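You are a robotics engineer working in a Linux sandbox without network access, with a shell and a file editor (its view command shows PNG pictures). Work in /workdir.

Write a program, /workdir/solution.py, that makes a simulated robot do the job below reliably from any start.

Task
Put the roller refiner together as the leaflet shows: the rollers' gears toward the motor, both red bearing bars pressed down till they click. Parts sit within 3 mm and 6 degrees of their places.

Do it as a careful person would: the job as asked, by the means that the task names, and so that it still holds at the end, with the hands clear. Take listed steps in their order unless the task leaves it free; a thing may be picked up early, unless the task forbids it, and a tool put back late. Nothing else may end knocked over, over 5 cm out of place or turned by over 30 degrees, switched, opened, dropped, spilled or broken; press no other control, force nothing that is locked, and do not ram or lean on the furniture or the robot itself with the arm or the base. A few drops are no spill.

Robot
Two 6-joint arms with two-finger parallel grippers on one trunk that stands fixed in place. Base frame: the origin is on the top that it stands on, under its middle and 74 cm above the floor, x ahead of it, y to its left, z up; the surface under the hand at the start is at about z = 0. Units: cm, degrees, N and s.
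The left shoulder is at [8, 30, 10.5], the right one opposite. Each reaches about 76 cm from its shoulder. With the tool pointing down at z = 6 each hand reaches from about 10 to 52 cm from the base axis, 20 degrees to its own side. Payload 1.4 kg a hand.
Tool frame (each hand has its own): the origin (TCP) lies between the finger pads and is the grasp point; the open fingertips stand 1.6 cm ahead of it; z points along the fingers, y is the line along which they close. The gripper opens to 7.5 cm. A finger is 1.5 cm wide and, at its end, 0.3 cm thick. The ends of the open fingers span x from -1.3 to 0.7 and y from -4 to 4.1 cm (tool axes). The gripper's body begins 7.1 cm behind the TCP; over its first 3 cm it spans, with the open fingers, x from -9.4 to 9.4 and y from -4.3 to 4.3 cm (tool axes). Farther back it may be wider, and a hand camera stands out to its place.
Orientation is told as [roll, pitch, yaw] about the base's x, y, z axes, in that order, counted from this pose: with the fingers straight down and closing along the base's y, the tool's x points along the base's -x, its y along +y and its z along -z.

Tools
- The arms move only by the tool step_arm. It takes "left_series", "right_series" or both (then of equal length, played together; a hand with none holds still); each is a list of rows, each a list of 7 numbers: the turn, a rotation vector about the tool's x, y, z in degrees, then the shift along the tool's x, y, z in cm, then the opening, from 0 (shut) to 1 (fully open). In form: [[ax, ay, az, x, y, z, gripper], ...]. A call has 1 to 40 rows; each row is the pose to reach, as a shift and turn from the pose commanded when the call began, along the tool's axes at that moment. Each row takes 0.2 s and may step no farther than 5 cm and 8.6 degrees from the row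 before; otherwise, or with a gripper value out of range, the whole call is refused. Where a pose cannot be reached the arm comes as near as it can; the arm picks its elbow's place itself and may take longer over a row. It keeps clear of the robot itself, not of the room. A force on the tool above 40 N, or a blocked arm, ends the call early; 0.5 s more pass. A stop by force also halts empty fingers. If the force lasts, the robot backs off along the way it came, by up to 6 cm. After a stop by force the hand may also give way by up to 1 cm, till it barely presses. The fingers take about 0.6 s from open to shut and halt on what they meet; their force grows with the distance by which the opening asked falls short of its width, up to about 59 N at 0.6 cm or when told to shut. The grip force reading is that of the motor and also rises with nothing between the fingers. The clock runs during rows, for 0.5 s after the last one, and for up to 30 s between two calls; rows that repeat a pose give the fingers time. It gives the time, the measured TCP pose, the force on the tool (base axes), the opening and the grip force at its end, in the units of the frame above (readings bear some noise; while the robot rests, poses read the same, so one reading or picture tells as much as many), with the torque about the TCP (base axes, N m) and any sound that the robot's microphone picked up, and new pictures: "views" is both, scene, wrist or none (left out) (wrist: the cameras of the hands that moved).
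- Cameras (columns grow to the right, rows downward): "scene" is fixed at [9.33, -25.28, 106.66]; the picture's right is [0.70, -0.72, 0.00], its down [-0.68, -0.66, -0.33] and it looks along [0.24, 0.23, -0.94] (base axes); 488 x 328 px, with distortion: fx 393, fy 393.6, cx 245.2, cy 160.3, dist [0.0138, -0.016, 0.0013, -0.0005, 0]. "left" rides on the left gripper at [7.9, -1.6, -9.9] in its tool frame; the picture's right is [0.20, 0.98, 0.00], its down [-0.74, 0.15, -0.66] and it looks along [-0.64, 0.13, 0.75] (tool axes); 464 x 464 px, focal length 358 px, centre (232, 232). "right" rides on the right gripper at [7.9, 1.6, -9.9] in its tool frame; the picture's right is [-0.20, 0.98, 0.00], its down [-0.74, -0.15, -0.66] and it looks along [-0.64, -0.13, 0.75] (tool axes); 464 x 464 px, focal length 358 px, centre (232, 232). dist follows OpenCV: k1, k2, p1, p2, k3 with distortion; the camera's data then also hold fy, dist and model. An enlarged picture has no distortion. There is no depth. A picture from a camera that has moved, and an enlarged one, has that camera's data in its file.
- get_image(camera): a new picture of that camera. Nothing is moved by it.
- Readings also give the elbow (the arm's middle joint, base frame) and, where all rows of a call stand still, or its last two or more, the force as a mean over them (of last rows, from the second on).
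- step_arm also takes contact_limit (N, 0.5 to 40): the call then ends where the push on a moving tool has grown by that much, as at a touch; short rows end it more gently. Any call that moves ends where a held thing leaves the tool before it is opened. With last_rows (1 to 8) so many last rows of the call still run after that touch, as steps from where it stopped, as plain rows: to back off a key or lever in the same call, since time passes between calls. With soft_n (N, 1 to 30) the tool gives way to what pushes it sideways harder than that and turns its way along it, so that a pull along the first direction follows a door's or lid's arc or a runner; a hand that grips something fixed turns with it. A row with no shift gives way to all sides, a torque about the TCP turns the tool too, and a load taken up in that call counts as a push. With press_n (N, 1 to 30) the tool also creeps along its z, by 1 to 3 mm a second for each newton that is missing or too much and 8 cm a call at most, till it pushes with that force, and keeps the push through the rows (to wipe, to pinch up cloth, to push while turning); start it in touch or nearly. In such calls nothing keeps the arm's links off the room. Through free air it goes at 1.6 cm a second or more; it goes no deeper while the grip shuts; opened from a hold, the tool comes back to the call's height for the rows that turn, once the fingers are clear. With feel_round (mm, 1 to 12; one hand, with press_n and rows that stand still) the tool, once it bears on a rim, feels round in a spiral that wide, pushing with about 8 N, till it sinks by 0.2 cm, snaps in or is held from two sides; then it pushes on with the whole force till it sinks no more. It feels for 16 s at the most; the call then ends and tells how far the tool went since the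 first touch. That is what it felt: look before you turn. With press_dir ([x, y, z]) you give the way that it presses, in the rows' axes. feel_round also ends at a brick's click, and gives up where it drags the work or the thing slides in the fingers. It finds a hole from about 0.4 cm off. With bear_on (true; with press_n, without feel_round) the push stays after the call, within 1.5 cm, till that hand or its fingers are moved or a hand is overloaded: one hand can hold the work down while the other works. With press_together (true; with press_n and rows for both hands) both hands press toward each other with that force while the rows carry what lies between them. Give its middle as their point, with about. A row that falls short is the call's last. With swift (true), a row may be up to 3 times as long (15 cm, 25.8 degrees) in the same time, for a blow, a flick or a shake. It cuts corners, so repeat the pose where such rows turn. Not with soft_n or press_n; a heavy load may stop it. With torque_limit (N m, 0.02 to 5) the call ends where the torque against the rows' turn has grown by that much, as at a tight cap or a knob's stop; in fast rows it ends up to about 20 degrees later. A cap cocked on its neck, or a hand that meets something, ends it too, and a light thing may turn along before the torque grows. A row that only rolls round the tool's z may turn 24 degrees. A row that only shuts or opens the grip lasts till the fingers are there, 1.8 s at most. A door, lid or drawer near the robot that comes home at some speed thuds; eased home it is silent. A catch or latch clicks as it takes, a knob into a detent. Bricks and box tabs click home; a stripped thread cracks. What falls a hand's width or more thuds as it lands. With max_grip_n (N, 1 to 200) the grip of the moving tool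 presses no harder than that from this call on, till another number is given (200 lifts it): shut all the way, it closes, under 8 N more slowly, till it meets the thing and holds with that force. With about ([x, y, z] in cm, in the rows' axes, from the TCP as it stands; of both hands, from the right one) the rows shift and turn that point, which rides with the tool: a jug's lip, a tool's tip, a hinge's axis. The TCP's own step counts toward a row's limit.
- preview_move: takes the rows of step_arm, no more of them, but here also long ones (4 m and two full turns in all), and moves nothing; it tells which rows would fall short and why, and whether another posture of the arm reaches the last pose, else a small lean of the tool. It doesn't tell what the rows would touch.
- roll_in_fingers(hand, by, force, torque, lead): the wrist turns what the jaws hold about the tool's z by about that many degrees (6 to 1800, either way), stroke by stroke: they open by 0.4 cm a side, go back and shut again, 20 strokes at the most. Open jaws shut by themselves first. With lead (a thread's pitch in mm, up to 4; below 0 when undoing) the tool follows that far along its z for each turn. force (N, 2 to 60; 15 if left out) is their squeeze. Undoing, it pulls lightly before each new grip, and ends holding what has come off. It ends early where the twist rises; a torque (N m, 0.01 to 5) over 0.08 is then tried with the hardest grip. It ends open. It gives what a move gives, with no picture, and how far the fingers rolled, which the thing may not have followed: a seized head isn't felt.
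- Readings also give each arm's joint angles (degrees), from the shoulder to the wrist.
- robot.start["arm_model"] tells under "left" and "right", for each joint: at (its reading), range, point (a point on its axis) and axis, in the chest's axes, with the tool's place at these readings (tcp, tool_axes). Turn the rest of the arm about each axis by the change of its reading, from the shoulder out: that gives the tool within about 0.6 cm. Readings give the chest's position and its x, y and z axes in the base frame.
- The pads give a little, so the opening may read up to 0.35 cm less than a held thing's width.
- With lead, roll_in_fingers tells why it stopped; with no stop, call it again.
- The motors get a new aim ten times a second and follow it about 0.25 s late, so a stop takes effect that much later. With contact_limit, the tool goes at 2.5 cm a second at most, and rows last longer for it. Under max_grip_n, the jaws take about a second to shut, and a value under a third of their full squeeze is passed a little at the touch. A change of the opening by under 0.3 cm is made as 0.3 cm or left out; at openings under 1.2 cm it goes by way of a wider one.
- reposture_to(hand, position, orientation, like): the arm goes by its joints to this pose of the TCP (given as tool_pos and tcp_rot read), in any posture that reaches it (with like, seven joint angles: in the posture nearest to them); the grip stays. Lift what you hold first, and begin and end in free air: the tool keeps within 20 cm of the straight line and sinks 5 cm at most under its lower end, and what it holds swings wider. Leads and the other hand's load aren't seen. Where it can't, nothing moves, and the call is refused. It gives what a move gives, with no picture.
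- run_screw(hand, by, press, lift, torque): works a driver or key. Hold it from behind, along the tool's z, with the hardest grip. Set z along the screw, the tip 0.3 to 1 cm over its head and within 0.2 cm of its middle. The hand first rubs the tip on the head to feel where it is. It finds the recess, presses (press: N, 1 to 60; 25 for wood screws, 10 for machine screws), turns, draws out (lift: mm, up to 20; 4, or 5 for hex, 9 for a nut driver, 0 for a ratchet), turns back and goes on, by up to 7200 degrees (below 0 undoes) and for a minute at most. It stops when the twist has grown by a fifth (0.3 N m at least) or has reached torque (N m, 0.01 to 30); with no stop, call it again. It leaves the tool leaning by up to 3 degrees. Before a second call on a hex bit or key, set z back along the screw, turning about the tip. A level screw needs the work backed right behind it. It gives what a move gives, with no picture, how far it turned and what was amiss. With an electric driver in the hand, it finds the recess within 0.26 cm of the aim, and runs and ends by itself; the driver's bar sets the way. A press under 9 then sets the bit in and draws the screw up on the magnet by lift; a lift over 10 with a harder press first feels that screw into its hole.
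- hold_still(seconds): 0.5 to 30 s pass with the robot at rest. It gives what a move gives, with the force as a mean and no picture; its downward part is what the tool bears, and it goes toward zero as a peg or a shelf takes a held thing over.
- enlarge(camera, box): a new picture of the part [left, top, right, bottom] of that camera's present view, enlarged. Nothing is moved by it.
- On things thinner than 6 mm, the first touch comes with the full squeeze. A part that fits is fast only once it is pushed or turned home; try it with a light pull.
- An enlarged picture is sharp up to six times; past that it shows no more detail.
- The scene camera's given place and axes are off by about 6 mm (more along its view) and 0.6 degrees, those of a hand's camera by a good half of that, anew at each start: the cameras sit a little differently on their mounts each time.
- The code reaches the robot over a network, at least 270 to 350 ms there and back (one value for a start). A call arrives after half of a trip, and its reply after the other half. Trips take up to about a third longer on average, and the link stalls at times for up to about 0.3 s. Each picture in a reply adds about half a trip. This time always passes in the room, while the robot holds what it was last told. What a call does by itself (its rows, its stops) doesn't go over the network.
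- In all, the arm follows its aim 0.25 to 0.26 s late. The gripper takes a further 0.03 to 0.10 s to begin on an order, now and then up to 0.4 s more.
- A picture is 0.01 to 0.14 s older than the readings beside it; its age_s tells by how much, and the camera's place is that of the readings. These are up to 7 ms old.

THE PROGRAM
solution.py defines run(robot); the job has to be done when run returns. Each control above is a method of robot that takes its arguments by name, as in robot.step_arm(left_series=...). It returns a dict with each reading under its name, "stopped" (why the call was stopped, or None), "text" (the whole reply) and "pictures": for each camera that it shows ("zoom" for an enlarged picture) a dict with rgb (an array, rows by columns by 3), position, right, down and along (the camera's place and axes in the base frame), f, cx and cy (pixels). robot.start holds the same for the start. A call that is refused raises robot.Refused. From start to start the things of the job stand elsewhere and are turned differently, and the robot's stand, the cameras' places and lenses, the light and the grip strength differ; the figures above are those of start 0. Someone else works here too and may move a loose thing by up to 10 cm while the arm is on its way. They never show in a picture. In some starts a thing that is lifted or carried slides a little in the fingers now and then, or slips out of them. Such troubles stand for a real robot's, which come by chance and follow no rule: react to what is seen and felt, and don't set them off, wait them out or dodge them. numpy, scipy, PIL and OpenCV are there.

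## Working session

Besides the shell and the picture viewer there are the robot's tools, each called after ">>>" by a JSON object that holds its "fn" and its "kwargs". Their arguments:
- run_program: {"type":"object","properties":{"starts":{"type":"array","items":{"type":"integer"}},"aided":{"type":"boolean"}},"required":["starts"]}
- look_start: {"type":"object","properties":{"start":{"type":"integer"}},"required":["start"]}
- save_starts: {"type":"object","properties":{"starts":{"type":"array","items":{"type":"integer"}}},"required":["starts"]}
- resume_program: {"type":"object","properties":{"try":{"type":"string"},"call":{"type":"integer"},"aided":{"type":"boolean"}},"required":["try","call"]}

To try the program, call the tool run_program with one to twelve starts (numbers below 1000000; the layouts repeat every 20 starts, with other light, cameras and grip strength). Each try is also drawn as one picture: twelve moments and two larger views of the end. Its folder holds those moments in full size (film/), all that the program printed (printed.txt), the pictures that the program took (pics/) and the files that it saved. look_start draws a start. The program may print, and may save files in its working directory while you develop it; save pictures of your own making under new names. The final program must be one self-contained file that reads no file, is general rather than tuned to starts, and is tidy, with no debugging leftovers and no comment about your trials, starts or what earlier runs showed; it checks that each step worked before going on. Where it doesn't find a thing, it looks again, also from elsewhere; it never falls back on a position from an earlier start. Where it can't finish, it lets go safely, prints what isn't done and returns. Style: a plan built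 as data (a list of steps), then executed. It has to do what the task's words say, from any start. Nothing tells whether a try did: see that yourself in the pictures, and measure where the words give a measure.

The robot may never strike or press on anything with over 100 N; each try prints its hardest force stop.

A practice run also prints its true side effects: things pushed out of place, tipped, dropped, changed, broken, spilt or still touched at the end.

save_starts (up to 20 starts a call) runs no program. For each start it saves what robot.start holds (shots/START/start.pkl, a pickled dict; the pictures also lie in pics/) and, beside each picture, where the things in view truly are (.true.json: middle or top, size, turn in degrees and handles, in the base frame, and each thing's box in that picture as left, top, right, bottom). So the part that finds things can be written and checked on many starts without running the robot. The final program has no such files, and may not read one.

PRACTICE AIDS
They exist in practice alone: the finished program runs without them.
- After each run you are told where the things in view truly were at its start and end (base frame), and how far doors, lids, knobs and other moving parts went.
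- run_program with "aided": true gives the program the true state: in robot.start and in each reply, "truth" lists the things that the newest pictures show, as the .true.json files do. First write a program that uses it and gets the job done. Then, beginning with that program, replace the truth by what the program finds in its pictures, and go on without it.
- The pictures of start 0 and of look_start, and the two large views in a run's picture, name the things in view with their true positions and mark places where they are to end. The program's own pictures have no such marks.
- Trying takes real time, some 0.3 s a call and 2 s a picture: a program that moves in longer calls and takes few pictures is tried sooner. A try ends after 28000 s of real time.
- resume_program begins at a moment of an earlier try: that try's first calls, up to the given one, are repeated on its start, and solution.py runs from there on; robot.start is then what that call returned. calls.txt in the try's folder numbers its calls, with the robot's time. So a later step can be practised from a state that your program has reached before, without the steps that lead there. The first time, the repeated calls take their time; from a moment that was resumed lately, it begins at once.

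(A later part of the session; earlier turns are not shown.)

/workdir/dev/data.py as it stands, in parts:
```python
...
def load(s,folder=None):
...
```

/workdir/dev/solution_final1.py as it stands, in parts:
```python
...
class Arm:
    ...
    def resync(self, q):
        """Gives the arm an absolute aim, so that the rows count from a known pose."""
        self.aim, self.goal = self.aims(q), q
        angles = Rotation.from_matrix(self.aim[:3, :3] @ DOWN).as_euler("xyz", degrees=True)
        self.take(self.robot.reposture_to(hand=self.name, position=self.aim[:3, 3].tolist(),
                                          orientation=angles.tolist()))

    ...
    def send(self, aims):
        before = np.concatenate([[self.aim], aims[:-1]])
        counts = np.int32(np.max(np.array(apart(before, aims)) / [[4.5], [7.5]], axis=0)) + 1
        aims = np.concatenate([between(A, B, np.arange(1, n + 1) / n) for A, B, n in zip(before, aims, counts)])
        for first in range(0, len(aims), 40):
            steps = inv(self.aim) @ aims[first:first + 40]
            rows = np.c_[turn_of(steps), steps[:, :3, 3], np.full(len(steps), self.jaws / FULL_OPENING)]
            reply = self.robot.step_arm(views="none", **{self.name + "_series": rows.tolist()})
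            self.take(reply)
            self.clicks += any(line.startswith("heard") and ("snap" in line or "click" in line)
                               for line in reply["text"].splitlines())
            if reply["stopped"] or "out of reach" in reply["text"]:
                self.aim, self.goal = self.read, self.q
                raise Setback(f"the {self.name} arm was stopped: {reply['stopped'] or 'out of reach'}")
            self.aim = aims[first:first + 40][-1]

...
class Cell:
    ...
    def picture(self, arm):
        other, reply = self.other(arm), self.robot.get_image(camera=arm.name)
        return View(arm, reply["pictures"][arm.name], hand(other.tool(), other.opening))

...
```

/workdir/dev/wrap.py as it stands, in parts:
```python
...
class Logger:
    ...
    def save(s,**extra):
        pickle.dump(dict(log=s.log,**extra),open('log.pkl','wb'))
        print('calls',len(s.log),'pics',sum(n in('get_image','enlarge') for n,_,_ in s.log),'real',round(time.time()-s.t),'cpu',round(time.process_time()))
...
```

View /workdir/tmp/last.png

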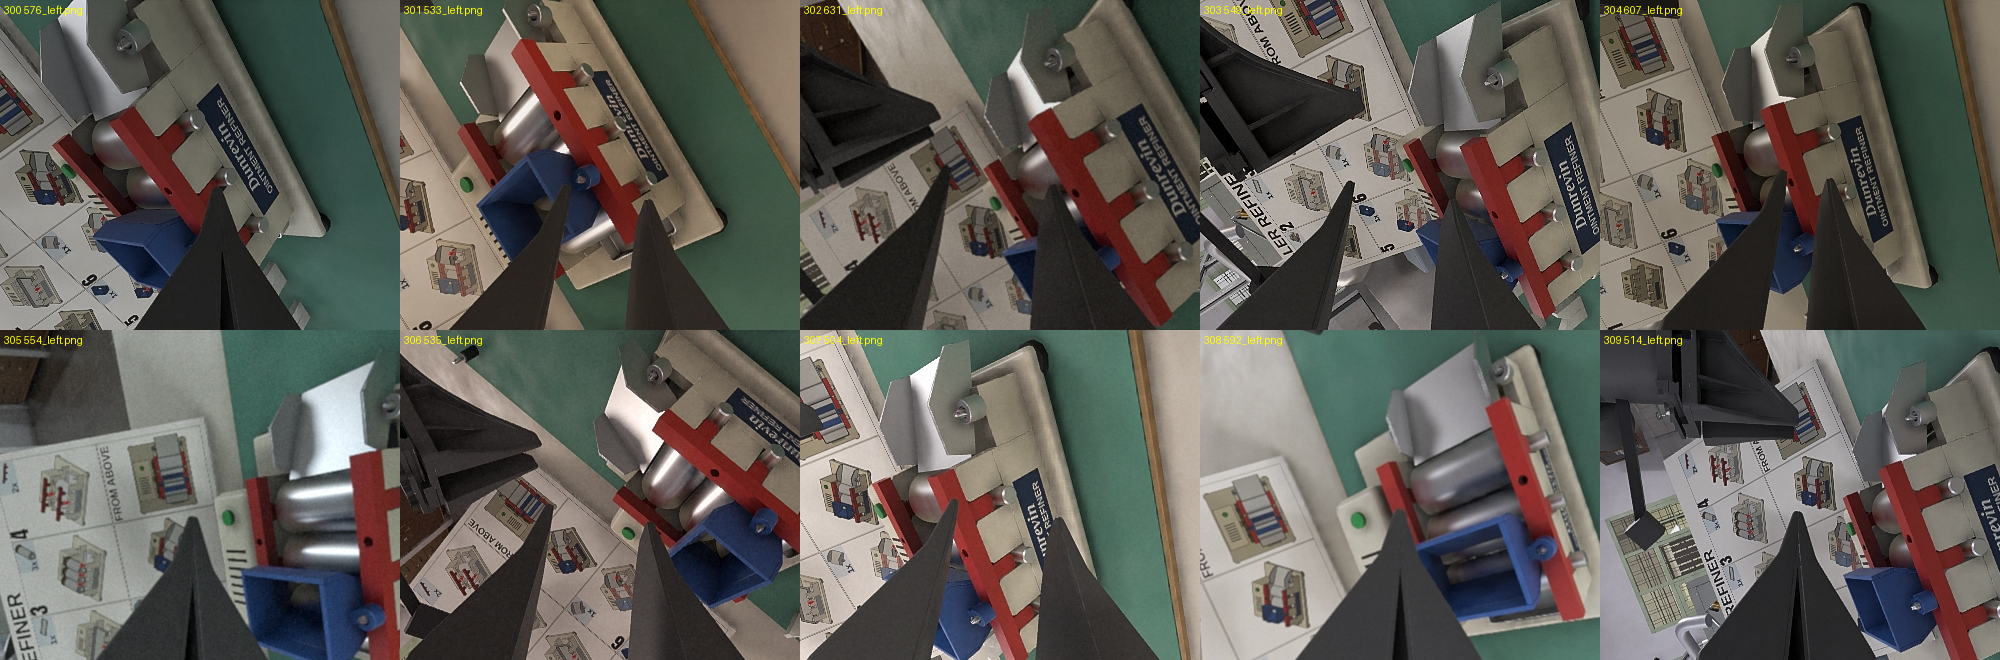

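>>> {"fn": "run_program", "kwargs": {"starts": [310,311,312,313,314,315,316,317,318,319]}}

```text
start 310: the program ran to its end; ended at 1231 s after 515 calls; force stops 0; side effects: none; picture: runs/030_start310/film.png
truly, at the start (base frame, cm): drip pan middle [19.2, 14.6, 1.3], turned -103.0 degrees; refiner roller middle [42.6, 16.0, 4.0], turned -90.0 degrees; refiner roller middle [42.6, 23.0, 4.0], turned -90.0 degrees; refiner roller middle [42.6, 30.0, 4.0], turned -90.0 degrees; feed hopper middle [38.9, -17.8, 3.0], turned 96.0 degrees; take-off chute middle [42.3, -39.4, 1.7], turned -117.0 degrees; bearing bar middle [41.2, -28.3, 1.5], turned 2.0 degrees; bearing bar middle [17.4, -17.0, 0.6], turned -41.0 degrees; roller refiner middle [38.1, -2.1, 6.2], turned -90.0 degrees; roller kit board middle [37.5, -2.5, 2.2], turned -90.0 degrees; refiner leaflet middle [65.3, -5.2, 13.3], turned -92.0 degrees
truly, at the end (base frame, cm): drip pan middle [35.1, -1.5, 3.1], turned -90.0 degrees; refiner roller middle [35.1, -5.7, 6.5], turned -90.0 degrees; refiner roller middle [35.3, -1.6, 6.5], turned -90.0 degrees; refiner roller middle [35.2, 2.5, 6.5], turned -90.0 degrees; feed hopper middle [35.0, 0.6, 10.8], turned 90.0 degrees; take-off chute middle [35.1, -10.9, 6.2], turned -90.0 degrees; bearing bar middle [30.6, -1.5, 8.6], turned 90.0 degrees; bearing bar middle [39.4, -1.5, 8.6], turned 90.0 degrees
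Step: look over the table
Step: set the pan between the walls
  setback: the right arm was stopped: stopped in row 6 (right hand): the held thing left the tool; the commanded pose is now the measured one
Step: lay a roller into the slots on the chute's side
Step: lay a roller into the middle slots
Step: lay a roller into the last slots
Step: set a bar on the motor's wall
Step: press that bar till it clicks
Step: set a bar on the front wall
Step: press that bar till it clicks
Step: set the hopper on the tall pins
Step: set the chute on the low pins
Step: take the hands away
The refiner is put together.

start 311: the program ran to its end; ended at 1371 s after 559 calls; force stops 0; side effects: none; picture: runs/030_start311/film.png
truly, at the start (base frame, cm): drip pan middle [19.8, 21.6, 1.4], turned 67.0 degrees; refiner roller middle [42.6, 16.0, 4.0], turned -90.0 degrees; refiner roller middle [42.6, 23.0, 4.0], turned -90.0 degrees; refiner roller middle [42.6, 30.0, 4.0], turned -90.0 degrees; feed hopper middle [40.6, -21.1, 3.0], turned 143.0 degrees; take-off chute middle [42.4, -41.6, 1.5], turned -72.0 degrees; bearing bar middle [31.9, -37.5, 1.5], turned 159.0 degrees; bearing bar middle [24.8, -24.0, 1.5], turned -95.0 degrees; roller refiner middle [38.1, -2.1, 6.2], turned -90.0 degrees; roller kit board middle [37.5, -2.5, 2.2], turned -90.0 degrees; refiner leaflet middle [65.7, -8.4, 13.3], turned -93.0 degrees
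truly, at the end (base frame, cm): drip pan middle [35.2, -1.5, 3.1], turned -90.0 degrees; refiner roller middle [35.2, -1.6, 6.5], turned -90.0 degrees; refiner roller middle [35.1, -5.6, 6.5], turned -90.0 degrees; refiner roller middle [35.2, 2.6, 6.5], turned -90.0 degrees; feed hopper middle [35.0, 0.5, 10.8], turned 90.0 degrees; take-off chute middle [35.0, -10.9, 6.2], turned -90.0 degrees; bearing bar middle [30.6, -1.5, 8.6], turned 90.0 degrees; bearing bar middle [39.4, -1.5, 8.6], turned 90.0 degrees
Step: look over the table
Step: set the pan between the walls
Step: lay a roller into the slots on the chute's side
Step: lay a roller into the middle slots
Step: lay a roller into the last slots
Step: set a bar on the motor's wall
  setback: the right arm was stopped: stopped in row 10 (right hand): the held thing left the tool; the commanded pose is now the measured one
  setback: the left arm falls short
Step: press that bar till it clicks
Step: set a bar on the front wall
Step: press that bar till it clicks
Step: set the hopper on the tall pins
Step: set the chute on the low pins
Step: take the hands away
The refiner is put together.

start 312: the program ran to its end; ended at 1396 s after 580 calls; force stops 0; side effects: none; picture: runs/030_start312/film.png
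truly, at the start (base frame, cm): drip pan middle [25.8, 20.4, 1.7], turned -19.0 degrees; refiner roller middle [42.6, 16.0, 4.0], turned -90.0 degrees; refiner roller middle [42.6, 23.0, 4.0], turned -90.0 degrees; refiner roller middle [42.6, 30.0, 4.0], turned -90.0 degrees; feed hopper middle [45.3, -22.2, 3.0], turned 10.0 degrees; take-off chute middle [39.3, -41.4, 1.5], turned 49.0 degrees; bearing bar middle [32.5, -26.5, 2.4], turned -90.0 degrees; bearing bar middle [23.8, -33.4, 1.5], turned 92.0 degrees; roller refiner middle [38.1, -2.1, 6.2], turned -90.0 degrees; roller kit board middle [37.5, -2.5, 2.2], turned -90.0 degrees; refiner leaflet middle [64.9, -12.8, 13.3], turned -94.0 degrees; basket leaflet middle [29.4, -43.4, -21.7], turned -90.0 degrees
truly, at the end (base frame, cm): drip pan middle [35.0, -1.6, 3.1], turned 90.0 degrees; refiner roller middle [35.1, 2.6, 6.5], turned -90.0 degrees; refiner roller middle [35.2, -5.7, 6.5], turned -90.0 degrees; refiner roller middle [35.2, -1.6, 6.5], turned -90.0 degrees; feed hopper middle [35.0, 0.5, 10.8], turned 90.0 degrees; take-off chute middle [35.0, -10.9, 6.2], turned -90.0 degrees; bearing bar middle [39.4, -1.5, 8.6], turned -90.0 degrees; bearing bar middle [30.6, -1.5, 8.6], turned 90.0 degrees
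Step: look over the table
Step: set the pan between the walls
Step: lay a roller into the slots on the chute's side
Step: lay a roller into the middle slots
Step: lay a roller into the last slots
Step: set a bar on the motor's wall
Step: press that bar till it clicks
Step: set a bar on the front wall
  setback: the right arm was stopped: stopped in row 10 (right hand): the held thing left the tool; the commanded pose is now the measured one
Step: press that bar till it clicks
Step: set the hopper on the tall pins
  setback: the fingers didn't close on the hopper as they should
  setback: the hopper isn't where it was
Step: set the chute on the low pins
Step: take the hands away
The refiner is put together.

start 313: the program ran to its end; ended at 1194 s after 527 calls; force stops 0; side effects: none; picture: runs/030_start313/film.png
truly, at the start (base frame, cm): drip pan middle [22.6, 21.9, 1.6], turned 24.0 degrees; refiner roller middle [42.6, 16.0, 4.0], turned -90.0 degrees; refiner roller middle [42.6, 23.0, 4.0], turned -90.0 degrees; refiner roller middle [42.6, 30.0, 4.0], turned -90.0 degrees; feed hopper middle [45.8, -23.7, 3.0], turned 48.0 degrees; take-off chute middle [40.5, -37.9, 1.8], turned -46.0 degrees; bearing bar middle [32.5, -26.5, 2.4], turned -90.0 degrees; bearing bar middle [29.0, -34.5, 1.5], turned -10.0 degrees; roller refiner middle [38.1, -2.1, 6.2], turned -90.0 degrees; roller kit board middle [37.5, -2.5, 2.2], turned -90.0 degrees; refiner leaflet middle [67.6, 6.6, 13.3], turned -86.0 degrees
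truly, at the end (base frame, cm): drip pan middle [35.1, -1.4, 3.1], turned 91.0 degrees; refiner roller middle [35.2, -1.5, 6.5], turned -90.0 degrees; refiner roller middle [35.3, -5.6, 6.5], turned -90.0 degrees; refiner roller middle [35.2, 2.6, 6.5], turned -90.0 degrees; feed hopper middle [35.0, 0.6, 10.8], turned 90.0 degrees; take-off chute middle [35.0, -10.9, 6.2], turned -90.0 degrees; bearing bar middle [39.4, -1.5, 8.6], turned -90.0 degrees; bearing bar middle [30.6, -1.5, 8.6], turned 90.0 degrees
Step: look over the table
Step: set the pan between the walls
Step: lay a roller into the slots on the chute's side
Step: lay a roller into the middle slots
Step: lay a roller into the last slots
Step: set a bar on the motor's wall
Step: press that bar till it clicks
Step: set a bar on the front wall
Step: press that bar till it clicks
Step: set the hopper on the tall pins
Step: set the chute on the low pins
Step: take the hands away
The refiner is put together.

start 314: the program ran to its end; ended at 1539 s after 624 calls; force stops 0; side effects: none; picture: runs/030_start314/film.png
truly, at the start (base frame, cm): drip pan middle [15.2, -0.7, 0.8], turned -71.0 degrees; refiner roller middle [42.6, -4.0, 4.0], turned -90.0 degrees; refiner roller middle [42.6, 3.0, 4.0], turned -90.0 degrees; refiner roller middle [42.6, 10.0, 4.0], turned -90.0 degrees; feed hopper middle [43.0, -40.0, 3.0], turned -113.0 degrees; take-off chute middle [45.9, -61.0, 1.6], turned -33.0 degrees; bearing bar middle [32.5, -46.5, 2.4], turned -90.0 degrees; bearing bar middle [14.4, -43.9, 0.6], turned 112.0 degrees; roller kit board middle [37.5, -22.5, 2.2], turned -90.0 degrees; roller refiner middle [38.1, -22.1, 6.2], turned -90.0 degrees
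truly, at the end (base frame, cm): drip pan middle [34.9, -21.6, 3.1], turned -90.0 degrees; refiner roller middle [35.2, -25.5, 6.5], turned -90.0 degrees; refiner roller middle [35.2, -17.4, 6.5], turned -90.0 degrees; refiner roller middle [35.0, -21.4, 6.5], turned -90.0 degrees; feed hopper middle [35.1, -19.5, 10.8], turned -90.0 degrees; take-off chute middle [35.1, -30.9, 6.2], turned -90.0 degrees; bearing bar middle [39.4, -21.5, 8.6], turned 90.0 degrees; bearing bar middle [30.6, -21.5, 8.6], turned 89.0 degrees; roller refiner middle [38.1, -22.1, 6.2], turned -90.0 degrees; roller kit board middle [37.5, -22.5, 2.2], turned -90.0 degrees
Step: look over the table
Step: set the pan between the walls
Step: lay a roller into the slots on the chute's side
Step: lay a roller into the middle slots
Step: lay a roller into the last slots
Step: set a bar on the motor's wall
Step: press that bar till it clicks
Step: set a bar on the front wall
  setback: the bar needs a new grip
Step: press that bar till it clicks
Step: set the hopper on the tall pins
  setback: the hopper has slid in the fingers
Step: set the chute on the low pins
Step: take the hands away
The refiner is put together.

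start 315: the program ran to its end; ended at 1737 s after 489 calls; force stops 0; side effects: none; picture: runs/030_start315/film.png
truly, at the start (base frame, cm): drip pan middle [20.3, 23.0, 1.7], turned -90.0 degrees; refiner roller middle [32.6, 16.0, 4.0], turned -90.0 degrees; refiner roller middle [32.6, 23.0, 4.0], turned -90.0 degrees; refiner roller middle [32.6, 30.0, 4.0], turned -90.0 degrees; feed hopper middle [28.4, -19.2, 3.0], turned -104.0 degrees; take-off chute middle [33.5, -33.8, 3.6], turned -90.0 degrees; bearing bar middle [24.4, -35.7, 1.5], turned 62.0 degrees; bearing bar middle [4.4, -13.8, 0.6], turned -32.0 degrees; refiner leaflet middle [56.5, -7.3, 13.3], turned -97.0 degrees; roller refiner middle [28.1, -2.1, 6.2], turned -90.0 degrees; roller kit board middle [27.5, -2.5, 2.2], turned -90.0 degrees
truly, at the end (base frame, cm): drip pan middle [25.1, -1.5, 3.1], turned -90.0 degrees; feed hopper middle [28.4, -19.2, 3.0], turned -104.0 degrees; take-off chute middle [33.5, -33.8, 3.6], turned -90.0 degrees; bearing bar middle [29.4, -1.5, 8.6], turned 90.0 degrees; bearing bar middle [12.2, -8.1, 1.2], turned -67.0 degrees
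Step: look over the table
Step: set the pan between the walls
Step: lay a roller into the slots on the chute's side
Step: lay a roller into the middle slots
Step: lay a roller into the last slots
Step: set a bar on the motor's wall
Step: press that bar till it clicks
Step: set a bar on the front wall
  setback: the right arm finds no free way
  setback: the bar isn't where it was
  setback: the left arm finds no free way
  setback: the right arm finds no free way
  setback: the right arm was stopped: out of reach
  setback: the left arm finds no free way
  setback: the bar isn't where it was
  setback: the right arm finds no free way
  setback: the right arm finds no free way
  setback: the right arm finds no free way
  setback: the right arm finds no free way
  setback: the right arm finds no free way
  setback: the right arm finds no free way
  setback: the right arm finds no free way
  setback: the right arm finds no free way
  setback: the right arm finds no free way
  setback: the right arm finds no free way
  setback: the right arm finds no free way
  setback: the right arm finds no free way
  setback: the right arm finds no free way
  setback: the right arm finds no free way
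  setback: the right arm finds no free way
  setback: the right arm finds no free way
  setback: the right arm finds no free way
Not done: set a bar on the front wall; press that bar till it clicks; set the hopper on the tall pins; set the chute on the low pins; take the hands away

start 316: the program ran to its end; ended at 1169 s after 516 calls; force stops 0; side effects: none; picture: runs/030_start316/film.png
truly, at the start (base frame, cm): drip pan middle [16.6, 7.3, 0.8], turned -66.0 degrees; refiner roller middle [42.6, 6.0, 4.0], turned -90.0 degrees; refiner roller middle [42.6, 13.0, 4.0], turned -90.0 degrees; refiner roller middle [42.6, 20.0, 4.0], turned -90.0 degrees; feed hopper middle [48.6, -31.9, 3.0], turned 144.0 degrees; take-off chute middle [45.8, -49.9, 1.7], turned 103.0 degrees; bearing bar middle [32.5, -36.5, 2.4], turned -90.0 degrees; bearing bar middle [18.8, -21.5, 1.1], turned -172.0 degrees; roller refiner middle [38.1, -12.1, 6.2], turned -90.0 degrees; roller kit board middle [37.5, -12.5, 2.2], turned -90.0 degrees; refiner leaflet middle [65.1, -0.5, 13.3], turned -85.0 degrees
truly, at the end (base frame, cm): drip pan middle [35.0, -11.4, 3.1], turned -90.0 degrees; refiner roller middle [35.1, -15.7, 6.5], turned -90.0 degrees; refiner roller middle [35.0, -7.4, 6.5], turned -90.0 degrees; refiner roller middle [35.2, -11.6, 6.5], turned -90.0 degrees; feed hopper middle [35.1, -9.4, 10.8], turned 90.0 degrees; take-off chute middle [35.0, -20.9, 6.2], turned -90.0 degrees; bearing bar middle [39.4, -11.5, 8.6], turned 90.0 degrees; bearing bar middle [30.6, -11.5, 8.6], turned -90.0 degrees; roller refiner middle [38.1, -12.1, 6.2], turned -90.0 degrees; roller kit board middle [37.5, -12.5, 2.2], turned -90.0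 degrees
Step: look over the table
Step: set the pan between the walls
Step: lay a roller into the slots on the chute's side
Step: lay a roller into the middle slots
Step: lay a roller into the last slots
Step: set a bar on the motor's wall
Step: press that bar till it clicks
Step: set a bar on the front wall
Step: press that bar till it clicks
Step: set the hopper on the tall pins
Step: set the chute on the low pins
Step: take the hands away
The refiner is put together.

start 317: the program ran to its end; ended at 1407 s after 583 calls; force stops 0; side effects: none; picture: runs/030_start317/film.png
truly, at the start (base frame, cm): drip pan middle [24.9, 20.6, 1.7], turned -58.0 degrees; refiner roller middle [42.6, 16.0, 4.0], turned -90.0 degrees; refiner roller middle [42.6, 23.0, 4.0], turned -90.0 degrees; refiner roller middle [42.6, 30.0, 4.0], turned -90.0 degrees; feed hopper middle [43.4, -24.2, 3.0], turned -173.0 degrees; take-off chute middle [50.4, -40.5, 1.7], turned -43.0 degrees; bearing bar middle [35.7, -22.2, 1.5], turned -78.0 degrees; bearing bar middle [18.9, -8.7, 1.0], turned 133.0 degrees; roller refiner middle [38.1, -2.1, 6.2], turned -90.0 degrees; roller kit board middle [37.5, -2.5, 2.2], turned -90.0 degrees; refiner leaflet middle [67.1, 1.4, 13.3], turned -95.0 degrees
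truly, at the end (base frame, cm): drip pan middle [35.0, -1.4, 3.1], turned -90.0 degrees; refiner roller middle [35.1, -5.6, 6.5], turned -90.0 degrees; refiner roller middle [35.2, 2.5, 6.5], turned -90.0 degrees; refiner roller middle [35.1, -1.5, 6.5], turned -90.0 degrees; feed hopper middle [35.0, 0.6, 10.8], turned -90.0 degrees; take-off chute middle [35.0, -10.9, 6.2], turned -90.0 degrees; bearing bar middle [30.6, -1.5, 8.6], turned 90.0 degrees; bearing bar middle [39.4, -1.5, 8.6], turned 90.0 degrees
Step: look over the table
Step: set the pan between the walls
Step: lay a roller into the slots on the chute's side
Step: lay a roller into the middle slots
Step: lay a roller into the last slots
Step: set a bar on the motor's wall
  setback: the right arm was stopped: stopped in row 6 (right hand): the held thing left the tool; the commanded pose is now the measured one
Step: press that bar till it clicks
Step: set a bar on the front wall
Step: press that bar till it clicks
Step: set the hopper on the tall pins
Step: set the chute on the low pins
  setback: the right arm was stopped: stopped in row 10 (right hand): the held thing left the tool; the commanded pose is now the measured one
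  setback: the chute needs a new grip
Step: take the hands away
The refiner is put together.

start 318: the program ran to its end; ended at 1264 s after 532 calls; force stops 0; side effects: none; picture: runs/030_start318/film.png
truly, at the start (base frame, cm): drip pan middle [22.3, 27.7, 1.7], turned -113.0 degrees; refiner roller middle [37.6, 21.0, 4.0], turned -90.0 degrees; refiner roller middle [37.6, 28.0, 4.0], turned -90.0 degrees; refiner roller middle [37.6, 35.0, 4.0], turned -90.0 degrees; feed hopper middle [40.5, -17.4, 3.0], turned 82.0 degrees; take-off chute middle [40.6, -32.4, 1.8], turned -110.0 degrees; bearing bar middle [27.5, -21.5, 2.4], turned -90.0 degrees; bearing bar middle [7.9, -12.7, 0.6], turned 123.0 degrees; roller refiner middle [33.1, 2.9, 6.2], turned -90.0 degrees; roller kit board middle [32.5, 2.5, 2.2], turned -90.0 degrees; refiner leaflet middle [59.2, -0.5, 13.3], turned -87.0 degrees
truly, at the end (base frame, cm): drip pan middle [29.9, 3.5, 3.1], turned -90.0 degrees; refiner roller middle [30.3, 3.5, 6.5], turned -90.0 degrees; refiner roller middle [30.1, -0.6, 6.5], turned -90.0 degrees; refiner roller middle [30.2, 7.5, 6.5], turned -90.0 degrees; feed hopper middle [30.0, 5.5, 10.8], turned 90.0 degrees; take-off chute middle [30.0, -6.0, 6.2], turned -90.0 degrees; bearing bar middle [34.4, 3.5, 8.6], turned -90.0 degrees; bearing bar middle [25.6, 3.5, 8.6], turned 90.0 degrees
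Step: look over the table
Step: set the pan between the walls
Step: lay a roller into the slots on the chute's side
Step: lay a roller into the middle slots
Step: lay a roller into the last slots
Step: set a bar on the motor's wall
Step: press that bar till it clicks
Step: set a bar on the front wall
  setback: the right arm falls short
Step: press that bar till it clicks
Step: set the hopper on the tall pins
Step: set the chute on the low pins
Step: take the hands away
The refiner is put together.

start 319: the program ran to its end; ended at 1236 s after 524 calls; force stops 0; side effects: none; picture: runs/030_start319/film.png
truly, at the start (base frame, cm): drip pan middle [20.5, 9.6, 1.5], turned -35.0 degrees; refiner roller middle [42.6, 6.0, 4.0], turned -90.0 degrees; refiner roller middle [42.6, 13.0, 4.0], turned -90.0 degrees; refiner roller middle [42.6, 20.0, 4.0], turned -90.0 degrees; feed hopper middle [39.2, -32.5, 3.0], turned -164.0 degrees; take-off chute middle [51.2, -47.1, 1.7], turned -33.0 degrees; bearing bar middle [32.5, -36.5, 2.4], turned -90.0 degrees; bearing bar middle [18.8, -19.8, 0.6], turned -83.0 degrees; roller refiner middle [38.1, -12.1, 6.2], turned -90.0 degrees; roller kit board middle [37.5, -12.5, 2.2], turned -90.0 degrees; refiner leaflet middle [67.6, -16.8, 13.3], turned -84.0 degrees
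truly, at the end (base frame, cm): drip pan middle [35.1, -11.4, 3.1], turned -90.0 degrees; refiner roller middle [35.1, -15.6, 6.5], turned -90.0 degrees; refiner roller middle [35.1, -11.5, 6.5], turned -90.0 degrees; refiner roller middle [35.3, -7.4, 6.5], turned -90.0 degrees; feed hopper middle [35.0, -9.5, 10.8], turned -90.0 degrees; take-off chute middle [35.0, -20.9, 6.2], turned -90.0 degrees; bearing bar middle [39.4, -11.5, 8.6], turned -90.0 degrees; bearing bar middle [30.6, -11.5, 8.6], turned 90.0 degrees; roller refiner middle [38.1, -12.1, 6.2], turned -90.0 degrees; roller kit board middle [37.5, -12.5, 2.2], turned -90.0 degrees
Step: look over the table
Step: set the pan between the walls
Step: lay a roller into the slots on the chute's side
Step: lay a roller into the middle slots
Step: lay a roller into the last slots
Step: set a bar on the motor's wall
Step: press that bar till it clicks
Step: set a bar on the front wall
  setback: the bar isn't where it was
Step: press that bar till it clicks
Step: set the hopper on the tall pins
  setback: the hopper isn't where it was
Step: set the chute on the low pins
Step: take the hands away
The refiner is put together.
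```

View /workdir/runs/030_start315/film.png

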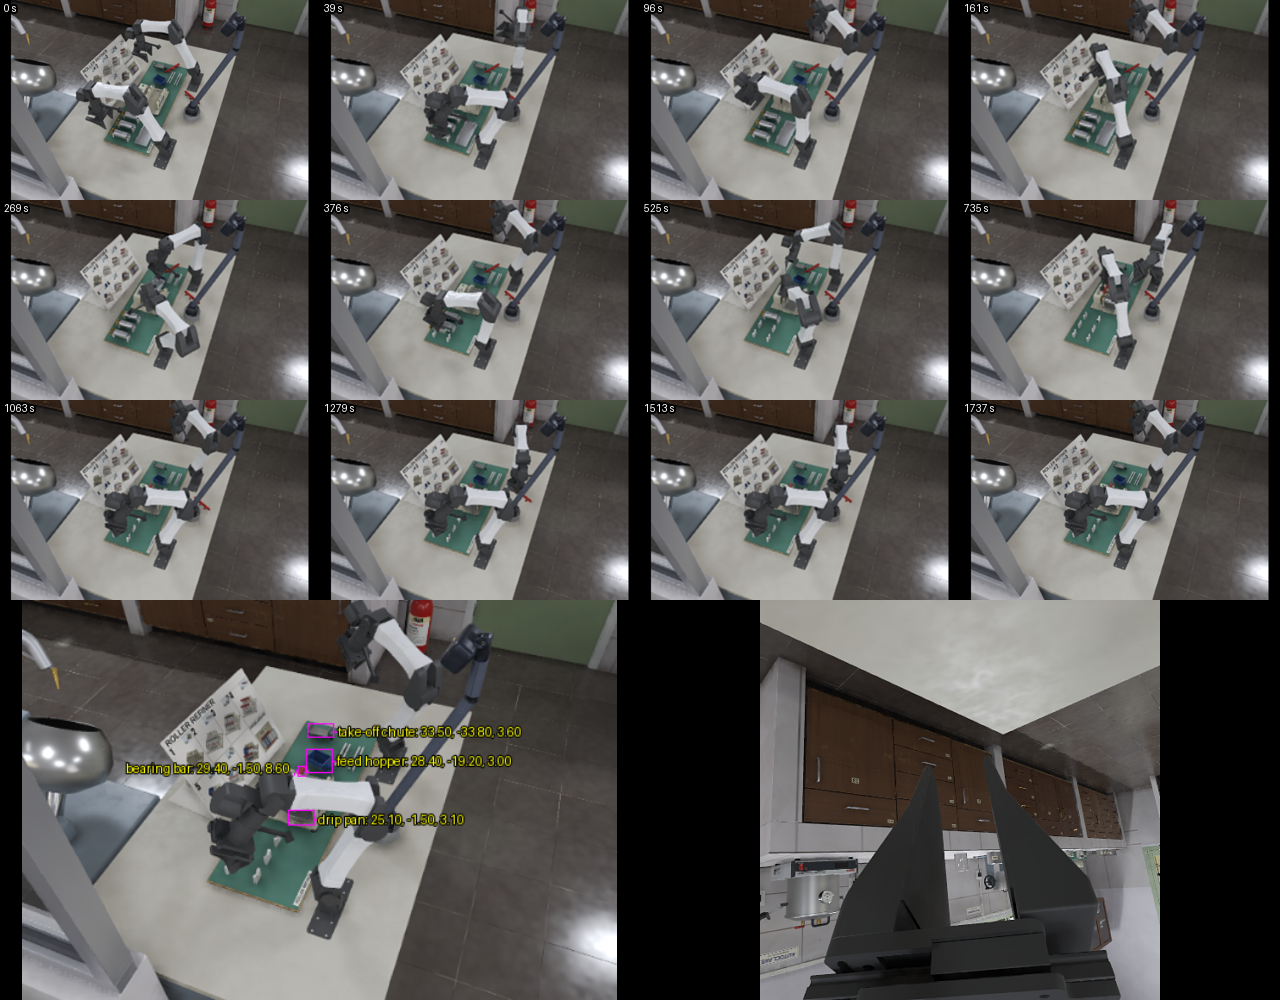

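```bash
cd /workdir; tail -130 runs/030_start315/calls.txt | tr '\n' ';' | sed 's/step_arm/s/g; s/get_image/IMG/g; s/reposture_to/REP/g; s/ s / /g'; ls runs/030_start315/pics | tail -30 | tr '\n' ' '; cat dev/wrap.py
```

```text
360 886.9 s;361 887.3 IMG;362 890.1 s;363 890.5 IMG;364 901.5 s;365 932.7 s;366 933.8 REP;367 935.1 s;368 936.2 REP;369 967.5 s;370 968.7 REP;371 969.9 s;372 971.0 REP;373 985.3 s;374 985.7 IMG;375 988.9 s;376 991.8 s;377 992.2 IMG;378 993.9 s;379 996.8 s;380 998.9 s;381 1000.1 s;382 1001.1 REP;383 1002.4 s;384 1005.2 s;385 1006.3 REP;386 1031.9 s;387 1063.2 s;388 1064.2 REP;389 1065.5 s;390 1066.5 REP;391 1103.7 s;392 1104.1 IMG;393 1105.7 s;394 1107.0 s;395 1108.1 REP;396 1109.3 s;397 1110.3 REP;398 1118.0 s;399 1122.5 s;400 1122.9 IMG;401 1125.2 s;402 1125.6 IMG;403 1149.1 s;404 1150.1 REP;405 1151.4 s;406 1152.4 REP;407 1159.1 s;408 1159.5 IMG;409 1162.7 s;410 1165.5 s;411 1165.9 IMG;412 1167.6 s;413 1170.5 s;414 1173.0 s;415 1174.6 s;416 1175.0 IMG;417 1178.2 s;418 1178.5 IMG;419 1209.9 s;420 1211.0 REP;421 1212.3 s;422 1213.3 REP;423 1244.6 s;424 1245.8 REP;425 1247.1 s;426 1248.1 REP;427 1279.4 s;428 1280.5 REP;429 1281.7 s;430 1282.8 REP;431 1312.5 s;432 1313.5 REP;433 1314.8 s;434 1315.9 REP;435 1347.2 s;436 1348.2 REP;437 1349.5 s;438 1350.5 REP;439 1381.8 s;440 1382.9 REP;441 1384.2 s;442 1385.2 REP;443 1416.5 s;444 1417.6 REP;445 1419.0 s;446 1420.1 REP;447 1451.3 s;448 1452.5 REP;449 1453.8 s;450 1454.9 REP;451 1486.2 s;452 1487.4 REP;453 1488.8 s;454 1489.8 REP;455 1513.2 s;456 1514.3 REP;457 1515.5 s;458 1516.6 REP;459 1547.8 s;460 1549.0 REP;461 1550.2 s;462 1551.3 REP;463 1582.5 s;464 1583.6 REP;465 1584.8 s;466 1585.8 REP;467 1606.7 s;468 1607.9 REP;469 1609.1 s;470 1610.2 REP;471 1641.4 s;472 1642.5 REP;473 1643.8 s;474 1644.8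 REP;475 1676.1 s;476 1677.2 REP;477 1678.5 s;478 1679.6 REP;479 1710.9 s;480 1711.9 REP;481 1713.3 s;482 1714.4 REP;483 1720.0 s;484 1720.6 IMG;485 1726.1 s;486 1727.3 s;487 1729.0 s;488 1732.0 s;489 1737.0 s;380_left.json 380_left.png 397_right.json 397_right.png 404_right.json 404_right.png 406_right.json 406_right.png 408_right.json 408_right.png 421_right.json 421_right.png 424_right.json 424_right.png 440_left.json 440_left.png 449_right.json 449_right.png 451_right.json 451_right.png 457_right.json 457_right.png 460_right.json 460_right.png 465_right.json 465_right.png 467_right.json 467_right.png 540_right.json 540_right.png import pickle,time,traceback,sys,os
class Logger:
    def __init__(s,robot):
        s._r=robot;s.start=robot.start;s.Refused=robot.Refused;s.log=[('start',{},robot.start)];s.t=time.time()
    def __getattr__(s,name):
        f=getattr(s._r,name)
        def call(**k):
            try:r=f(**k)
            except s.Refused as e:
                s.log.append((name,k,e.args));raise
            s.log.append((name,k,r));return r
        return call
    def save(s,**extra):
        pickle.dump(dict(log=s.log,**extra),open('log.pkl','wb'))
        print('calls',len(s.log),'pics',sum(n in('get_image','enlarge') for n,_,_ in s.log),'real',round(time.time()-s.t),'cpu',round(time.process_time()))
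class Diverged(BaseException):pass
class Replay:
    class Refused(Exception):pass
    def __init__(s,folder):
        s.data=pickle.load(open(folder+'/log.pkl','rb'));s.log=s.data['log'];s.start=s.log[0][2];s.i=0
    def __getattr__(s,name):
        def call(**k):
            s.i+=1
            if s.i>=len(s.log) or s.log[s.i][0]!=name:raise Diverged(s.i)
            r=s.log[s.i][2]
            if isinstance(r,tuple):raise s.Refused(*r)
            return r
        return call
```

```bash
cd /workdir && cp dev/solution_dev.py solution.py && cat solution.py && python3 - <<'E'
from PIL import Image,ImageDraw
import json
ids=['397_right','404_right','406_right','408_right','421_right','424_right','440_left','449_right','451_right','457_right','460_right','465_right','467_right','540_right']
W=Image.new('RGB',(7*280,2*280))
for k,i in enumerate(ids):
    im=Image.open(f'runs/030_start315/pics/{i}.png').convert('RGB').resize((280,280));ImageDraw.Draw(im).text((4,4),i,fill=(255,255,0));W.paste(im,(k%7*280,k//7*280))
    j=json.load(open(f'runs/030_start315/pics/{i}.json'));print(i,j.get('position'),j.get('along'))
W.save('tmp/m0.png')
E
```

```text
import sys;sys.path.insert(0,'/workdir/dev')
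import main, devrun
def run(robot):
    devrun.run(robot, main)
397_right [10.66, -21.39, 12.02] [-0.7327, 0.6504, -0.2003]
404_right [10.63, -10.71, 35.43] [-0.3782, 0.0172, -0.9256]
406_right [17.95, -19.42, 29.28] [-0.4451, 0.5759, -0.6857]
408_right [21.43, -24.87, 24.65] [-0.2679, 0.7625, -0.5889]
421_right [1.04, -13.13, 20.77] [0.272, 0.2727, -0.9228]
424_right [0.06, -15.02, 16.05] [0.2549, 0.2691, -0.9288]
440_left [10.54, 0.21, 12.3] [-0.3676, -0.911, -0.187]
449_right [11.01, -10.13, 31.97] [0.1724, 0.3098, -0.9351]
451_right [11.08, -3.45, 29.03] [0.1919, -0.0083, -0.9813]
457_right [-9.7, -22.52, 16.9] [0.5175, 0.6827, -0.5158]
460_right [-9.21, -20.47, 11.87] [0.5326, 0.6964, -0.4811]
465_right [-8.64, -19.61, 9.44] [0.5337, 0.6958, -0.4806]
467_right [-8.43, -19.68, 16.7] [0.5327, 0.6987, -0.4777]
540_right [2.32, -13.23, 16.22] [0.8389, 0.2556, -0.4805]
```

View /workdir/tmp/m0.png

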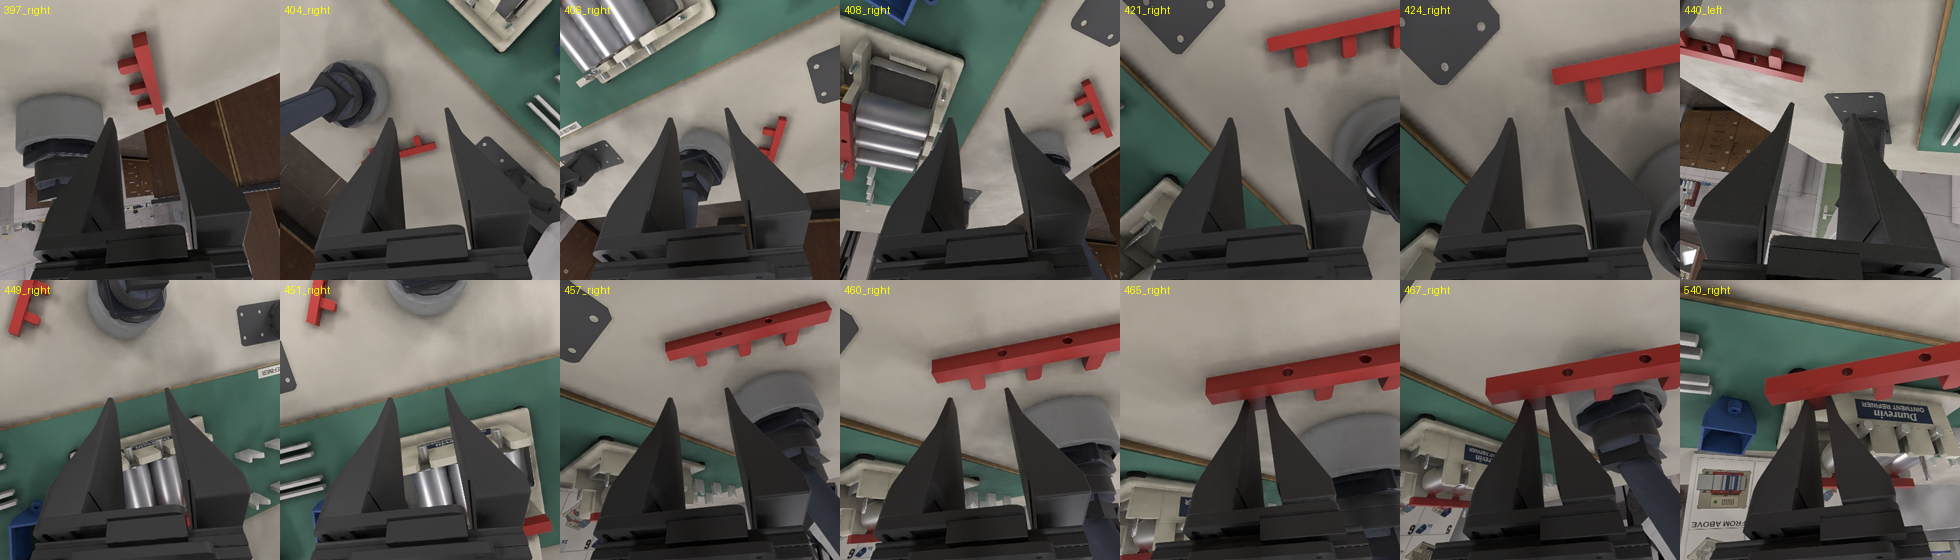

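```bash
cd /workdir && cp dev/solution_final1.py solution.py; cat tmp/t68.py; cat tmp/t18.py; cat runs/030_start315/pics/467_right.json; nproc
```

```text
# planner feasibility for displaced parts
from t18 import *
rng=np.random.default_rng(int(sys.argv[1]));out=[]
for it in range(int(sys.argv[2])):
    s=int(rng.integers(19));c=setup(s)
    k=rng.choice([0,4,4,5,5,5,6,7]);kind,seat=SEATS[k]
    for kd,st in SEATS[:k]:
        ps=[p for p in c.parts if p.kind is kd and p.seat is None];p=min(ps,key=lambda p:-p.pose[0,3]);p.seat=st;p.pose=c.refiner@st
    part=min([p for p in c.parts if p.kind is kind and p.seat is None],key=lambda p:p.pose[0,3]);sh=kind.shape;P0=part.pose
    for tries in range(200):
        rest=kind.rests[rng.choice(len(kind.rests),p=None if kind is not m.BAR else [.7,.2,.1])][0] if kind in(m.BAR,) else kind.rests[0][0] if rng.random()<.85 else kind.rests[rng.integers(len(kind.rests))][0]
        d=rng.normal(size=2);d*=rng.uniform(0,10)/m.norm(d)
        T=shift(*(P0[:2,3]+d),-m.carry(rest,sh.corners)[:,Z].min())@spin(Z,rng.uniform(0,360))@rest;sc=c.scenery(part)
        if m.BOARD.distance(m.carry(m.inv(c.refiner)@T,sh.points)).min()<0.2:
            T=shift(z=m.BOARD_TOP)@T
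            q=m.carry(m.inv(c.refiner)@T,[sh.middle])[0]
            if not(-11<q[0]<16 and -38.5<q[1]<36.5):continue
        if m.clearance([(sh,T)],sc[:1]+sc[2:]+[c.leaflet],3)>=1 and m.clearance([(sh,T)],sc[1:2])>0.2 and T[0,3]>3:break
    else:continue
    part.pose=T;t=time.time();pk=m.plan_pick(c,part,seat)
    near=m.clearance([(sh,T)],[(m.BODY,np.eye(4))],20);oth=m.clearance([(sh,T)],c.lying(part)+[(m.REFINER,c.refiner)],20)
    print(s,kind.name,'rest',[i for i,r in enumerate(kind.rests) if r[0] is rest][0],T[:3,3].round(1),f'body {near:.1f} other {oth:.1f} cost {pk.cost:.1f} {time.time()-t:.1f}s',flush=True)
    out.append((s,k,T,pk.cost));pickle.dump(out,open(f'tmp/mc{sys.argv[1]}.pkl','wb'))
from data import *
KN={'refiner roller':m.ROLLER,'bearing bar':m.BAR,'feed hopper':m.HOPPER,'drip pan':m.PAN,'take-off chute':m.CHUTE}
from main import shift,spin,X,Y,Z
SEATS=[x[2] for x in m.PLAN if len(x[2])==2]
def desc(kind,g):
    p=m.carry(g.tool,[(0,0,m.TIP-m.PAD)])[0];return f'g{(kind.grips+kind.more_grips).index(g)} w{g.width} at{p.round(1)} z{g.tool[:3,2].round(1)}'
def setup(s):
    import os
    c,V,C,truth=loadc(s);f=f'tmp/leaf{s}.pkl'
    if not os.path.exists(f):pickle.dump(m.find_leaflet(V+C,c.refiner),open(f,'wb'))
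    c.leaflet=(m.LEAFLET,pickle.load(open(f,'rb')))
    c.parts=[m.Part(KN[n],T) for n,T in pickle.load(open(f'tmp/parts{s}.pkl','rb'))]
    return c
lean=lambda T:round(np.degrees(np.arccos(-T[2,2])))
if __name__=='__main__':
  for s in map(int,sys.argv[1:]):
    c=setup(s);print('start',s)
    for kind,seat in SEATS:
      for rep in range(3):
        t=time.time();pk=min((m.plan_pick(c,p,seat) for p in c.parts if p.kind is kind and p.seat is None),key=lambda p:p.cost)
        part=pk.part or [p for p in c.parts if p.kind is kind and p.seat is None][0];site=m.seat_site(c,part,seat)
        if pk.arm is None:print('  ',kind.name,'FAIL');break
        arm,g,st,cost=pk.arm,pk.grip,pk.site.stance(pk.arm,pk.grip),pk.cost;se=site.stance(arm,g)
        line=f'  {kind.name:6} {arm.name[0]} {cost:.1f} {desc(kind,g)} pick {st.cost:.1f} o{st.opening:.1f} l{lean(st.pose@g.tool)}';part.pose=None
        if se.cost>m.HAND_OVER_COST+12:
            me=m.plan_meeting(c,arm,g,kind,site.options(c.other(arm),kind.grips))
            if me.cost<se.cost:
                line+=f' MEET {me.cost:.1f} {desc(kind,me.grip)}';arm,g=c.other(arm),me.grip;se=site.stance(arm,g)
        arm.load,arm.hold,arm.opening=part,g,g.width
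        if se.pose is None:
            fs=m.free_site(c,arm);part.pose=fs.stance(arm,g).pose;print(line,'SETDOWN',part.pose[:3,3],f'{time.time()-t:.1f}s');arm.load=None;arm.opening=7.5;continue
        line+=f' seat {se.cost:.1f} o{se.opening:.1f} l{lean(se.pose@g.tool)} {time.time()-t:.1f}s'
        arm.load=None;arm.opening=7.5;part.seat=seat;part.pose=c.refiner@seat
        if kind is m.BAR:
            site=m.Site(c,part,part.pose);o=min([(cost,a,g) for a in c.arms for cost,g in site.options(a,m.PRESSES)],key=lambda x:x[0],default=None)
            line+=f' PRESS {o[0]:.1f} {o[1].name[0]} l{lean(site.stance(o[1],o[2]).pose@o[2].tool)}' if o else ' NOPRESS'
        print(line,flush=True);break
      part.seat=seat;part.pose=c.refiner@seat
{"position": [-8.43, -19.68, 16.7], "right": [-0.7162, 0.6728, 0.1855], "down": [0.451, 0.2434, 0.8587], "along": [0.5327, 0.6987, -0.4777], "f": 358.1, "cx": 232.0, "cy": 232.0, "age_s": 0.026}2
```

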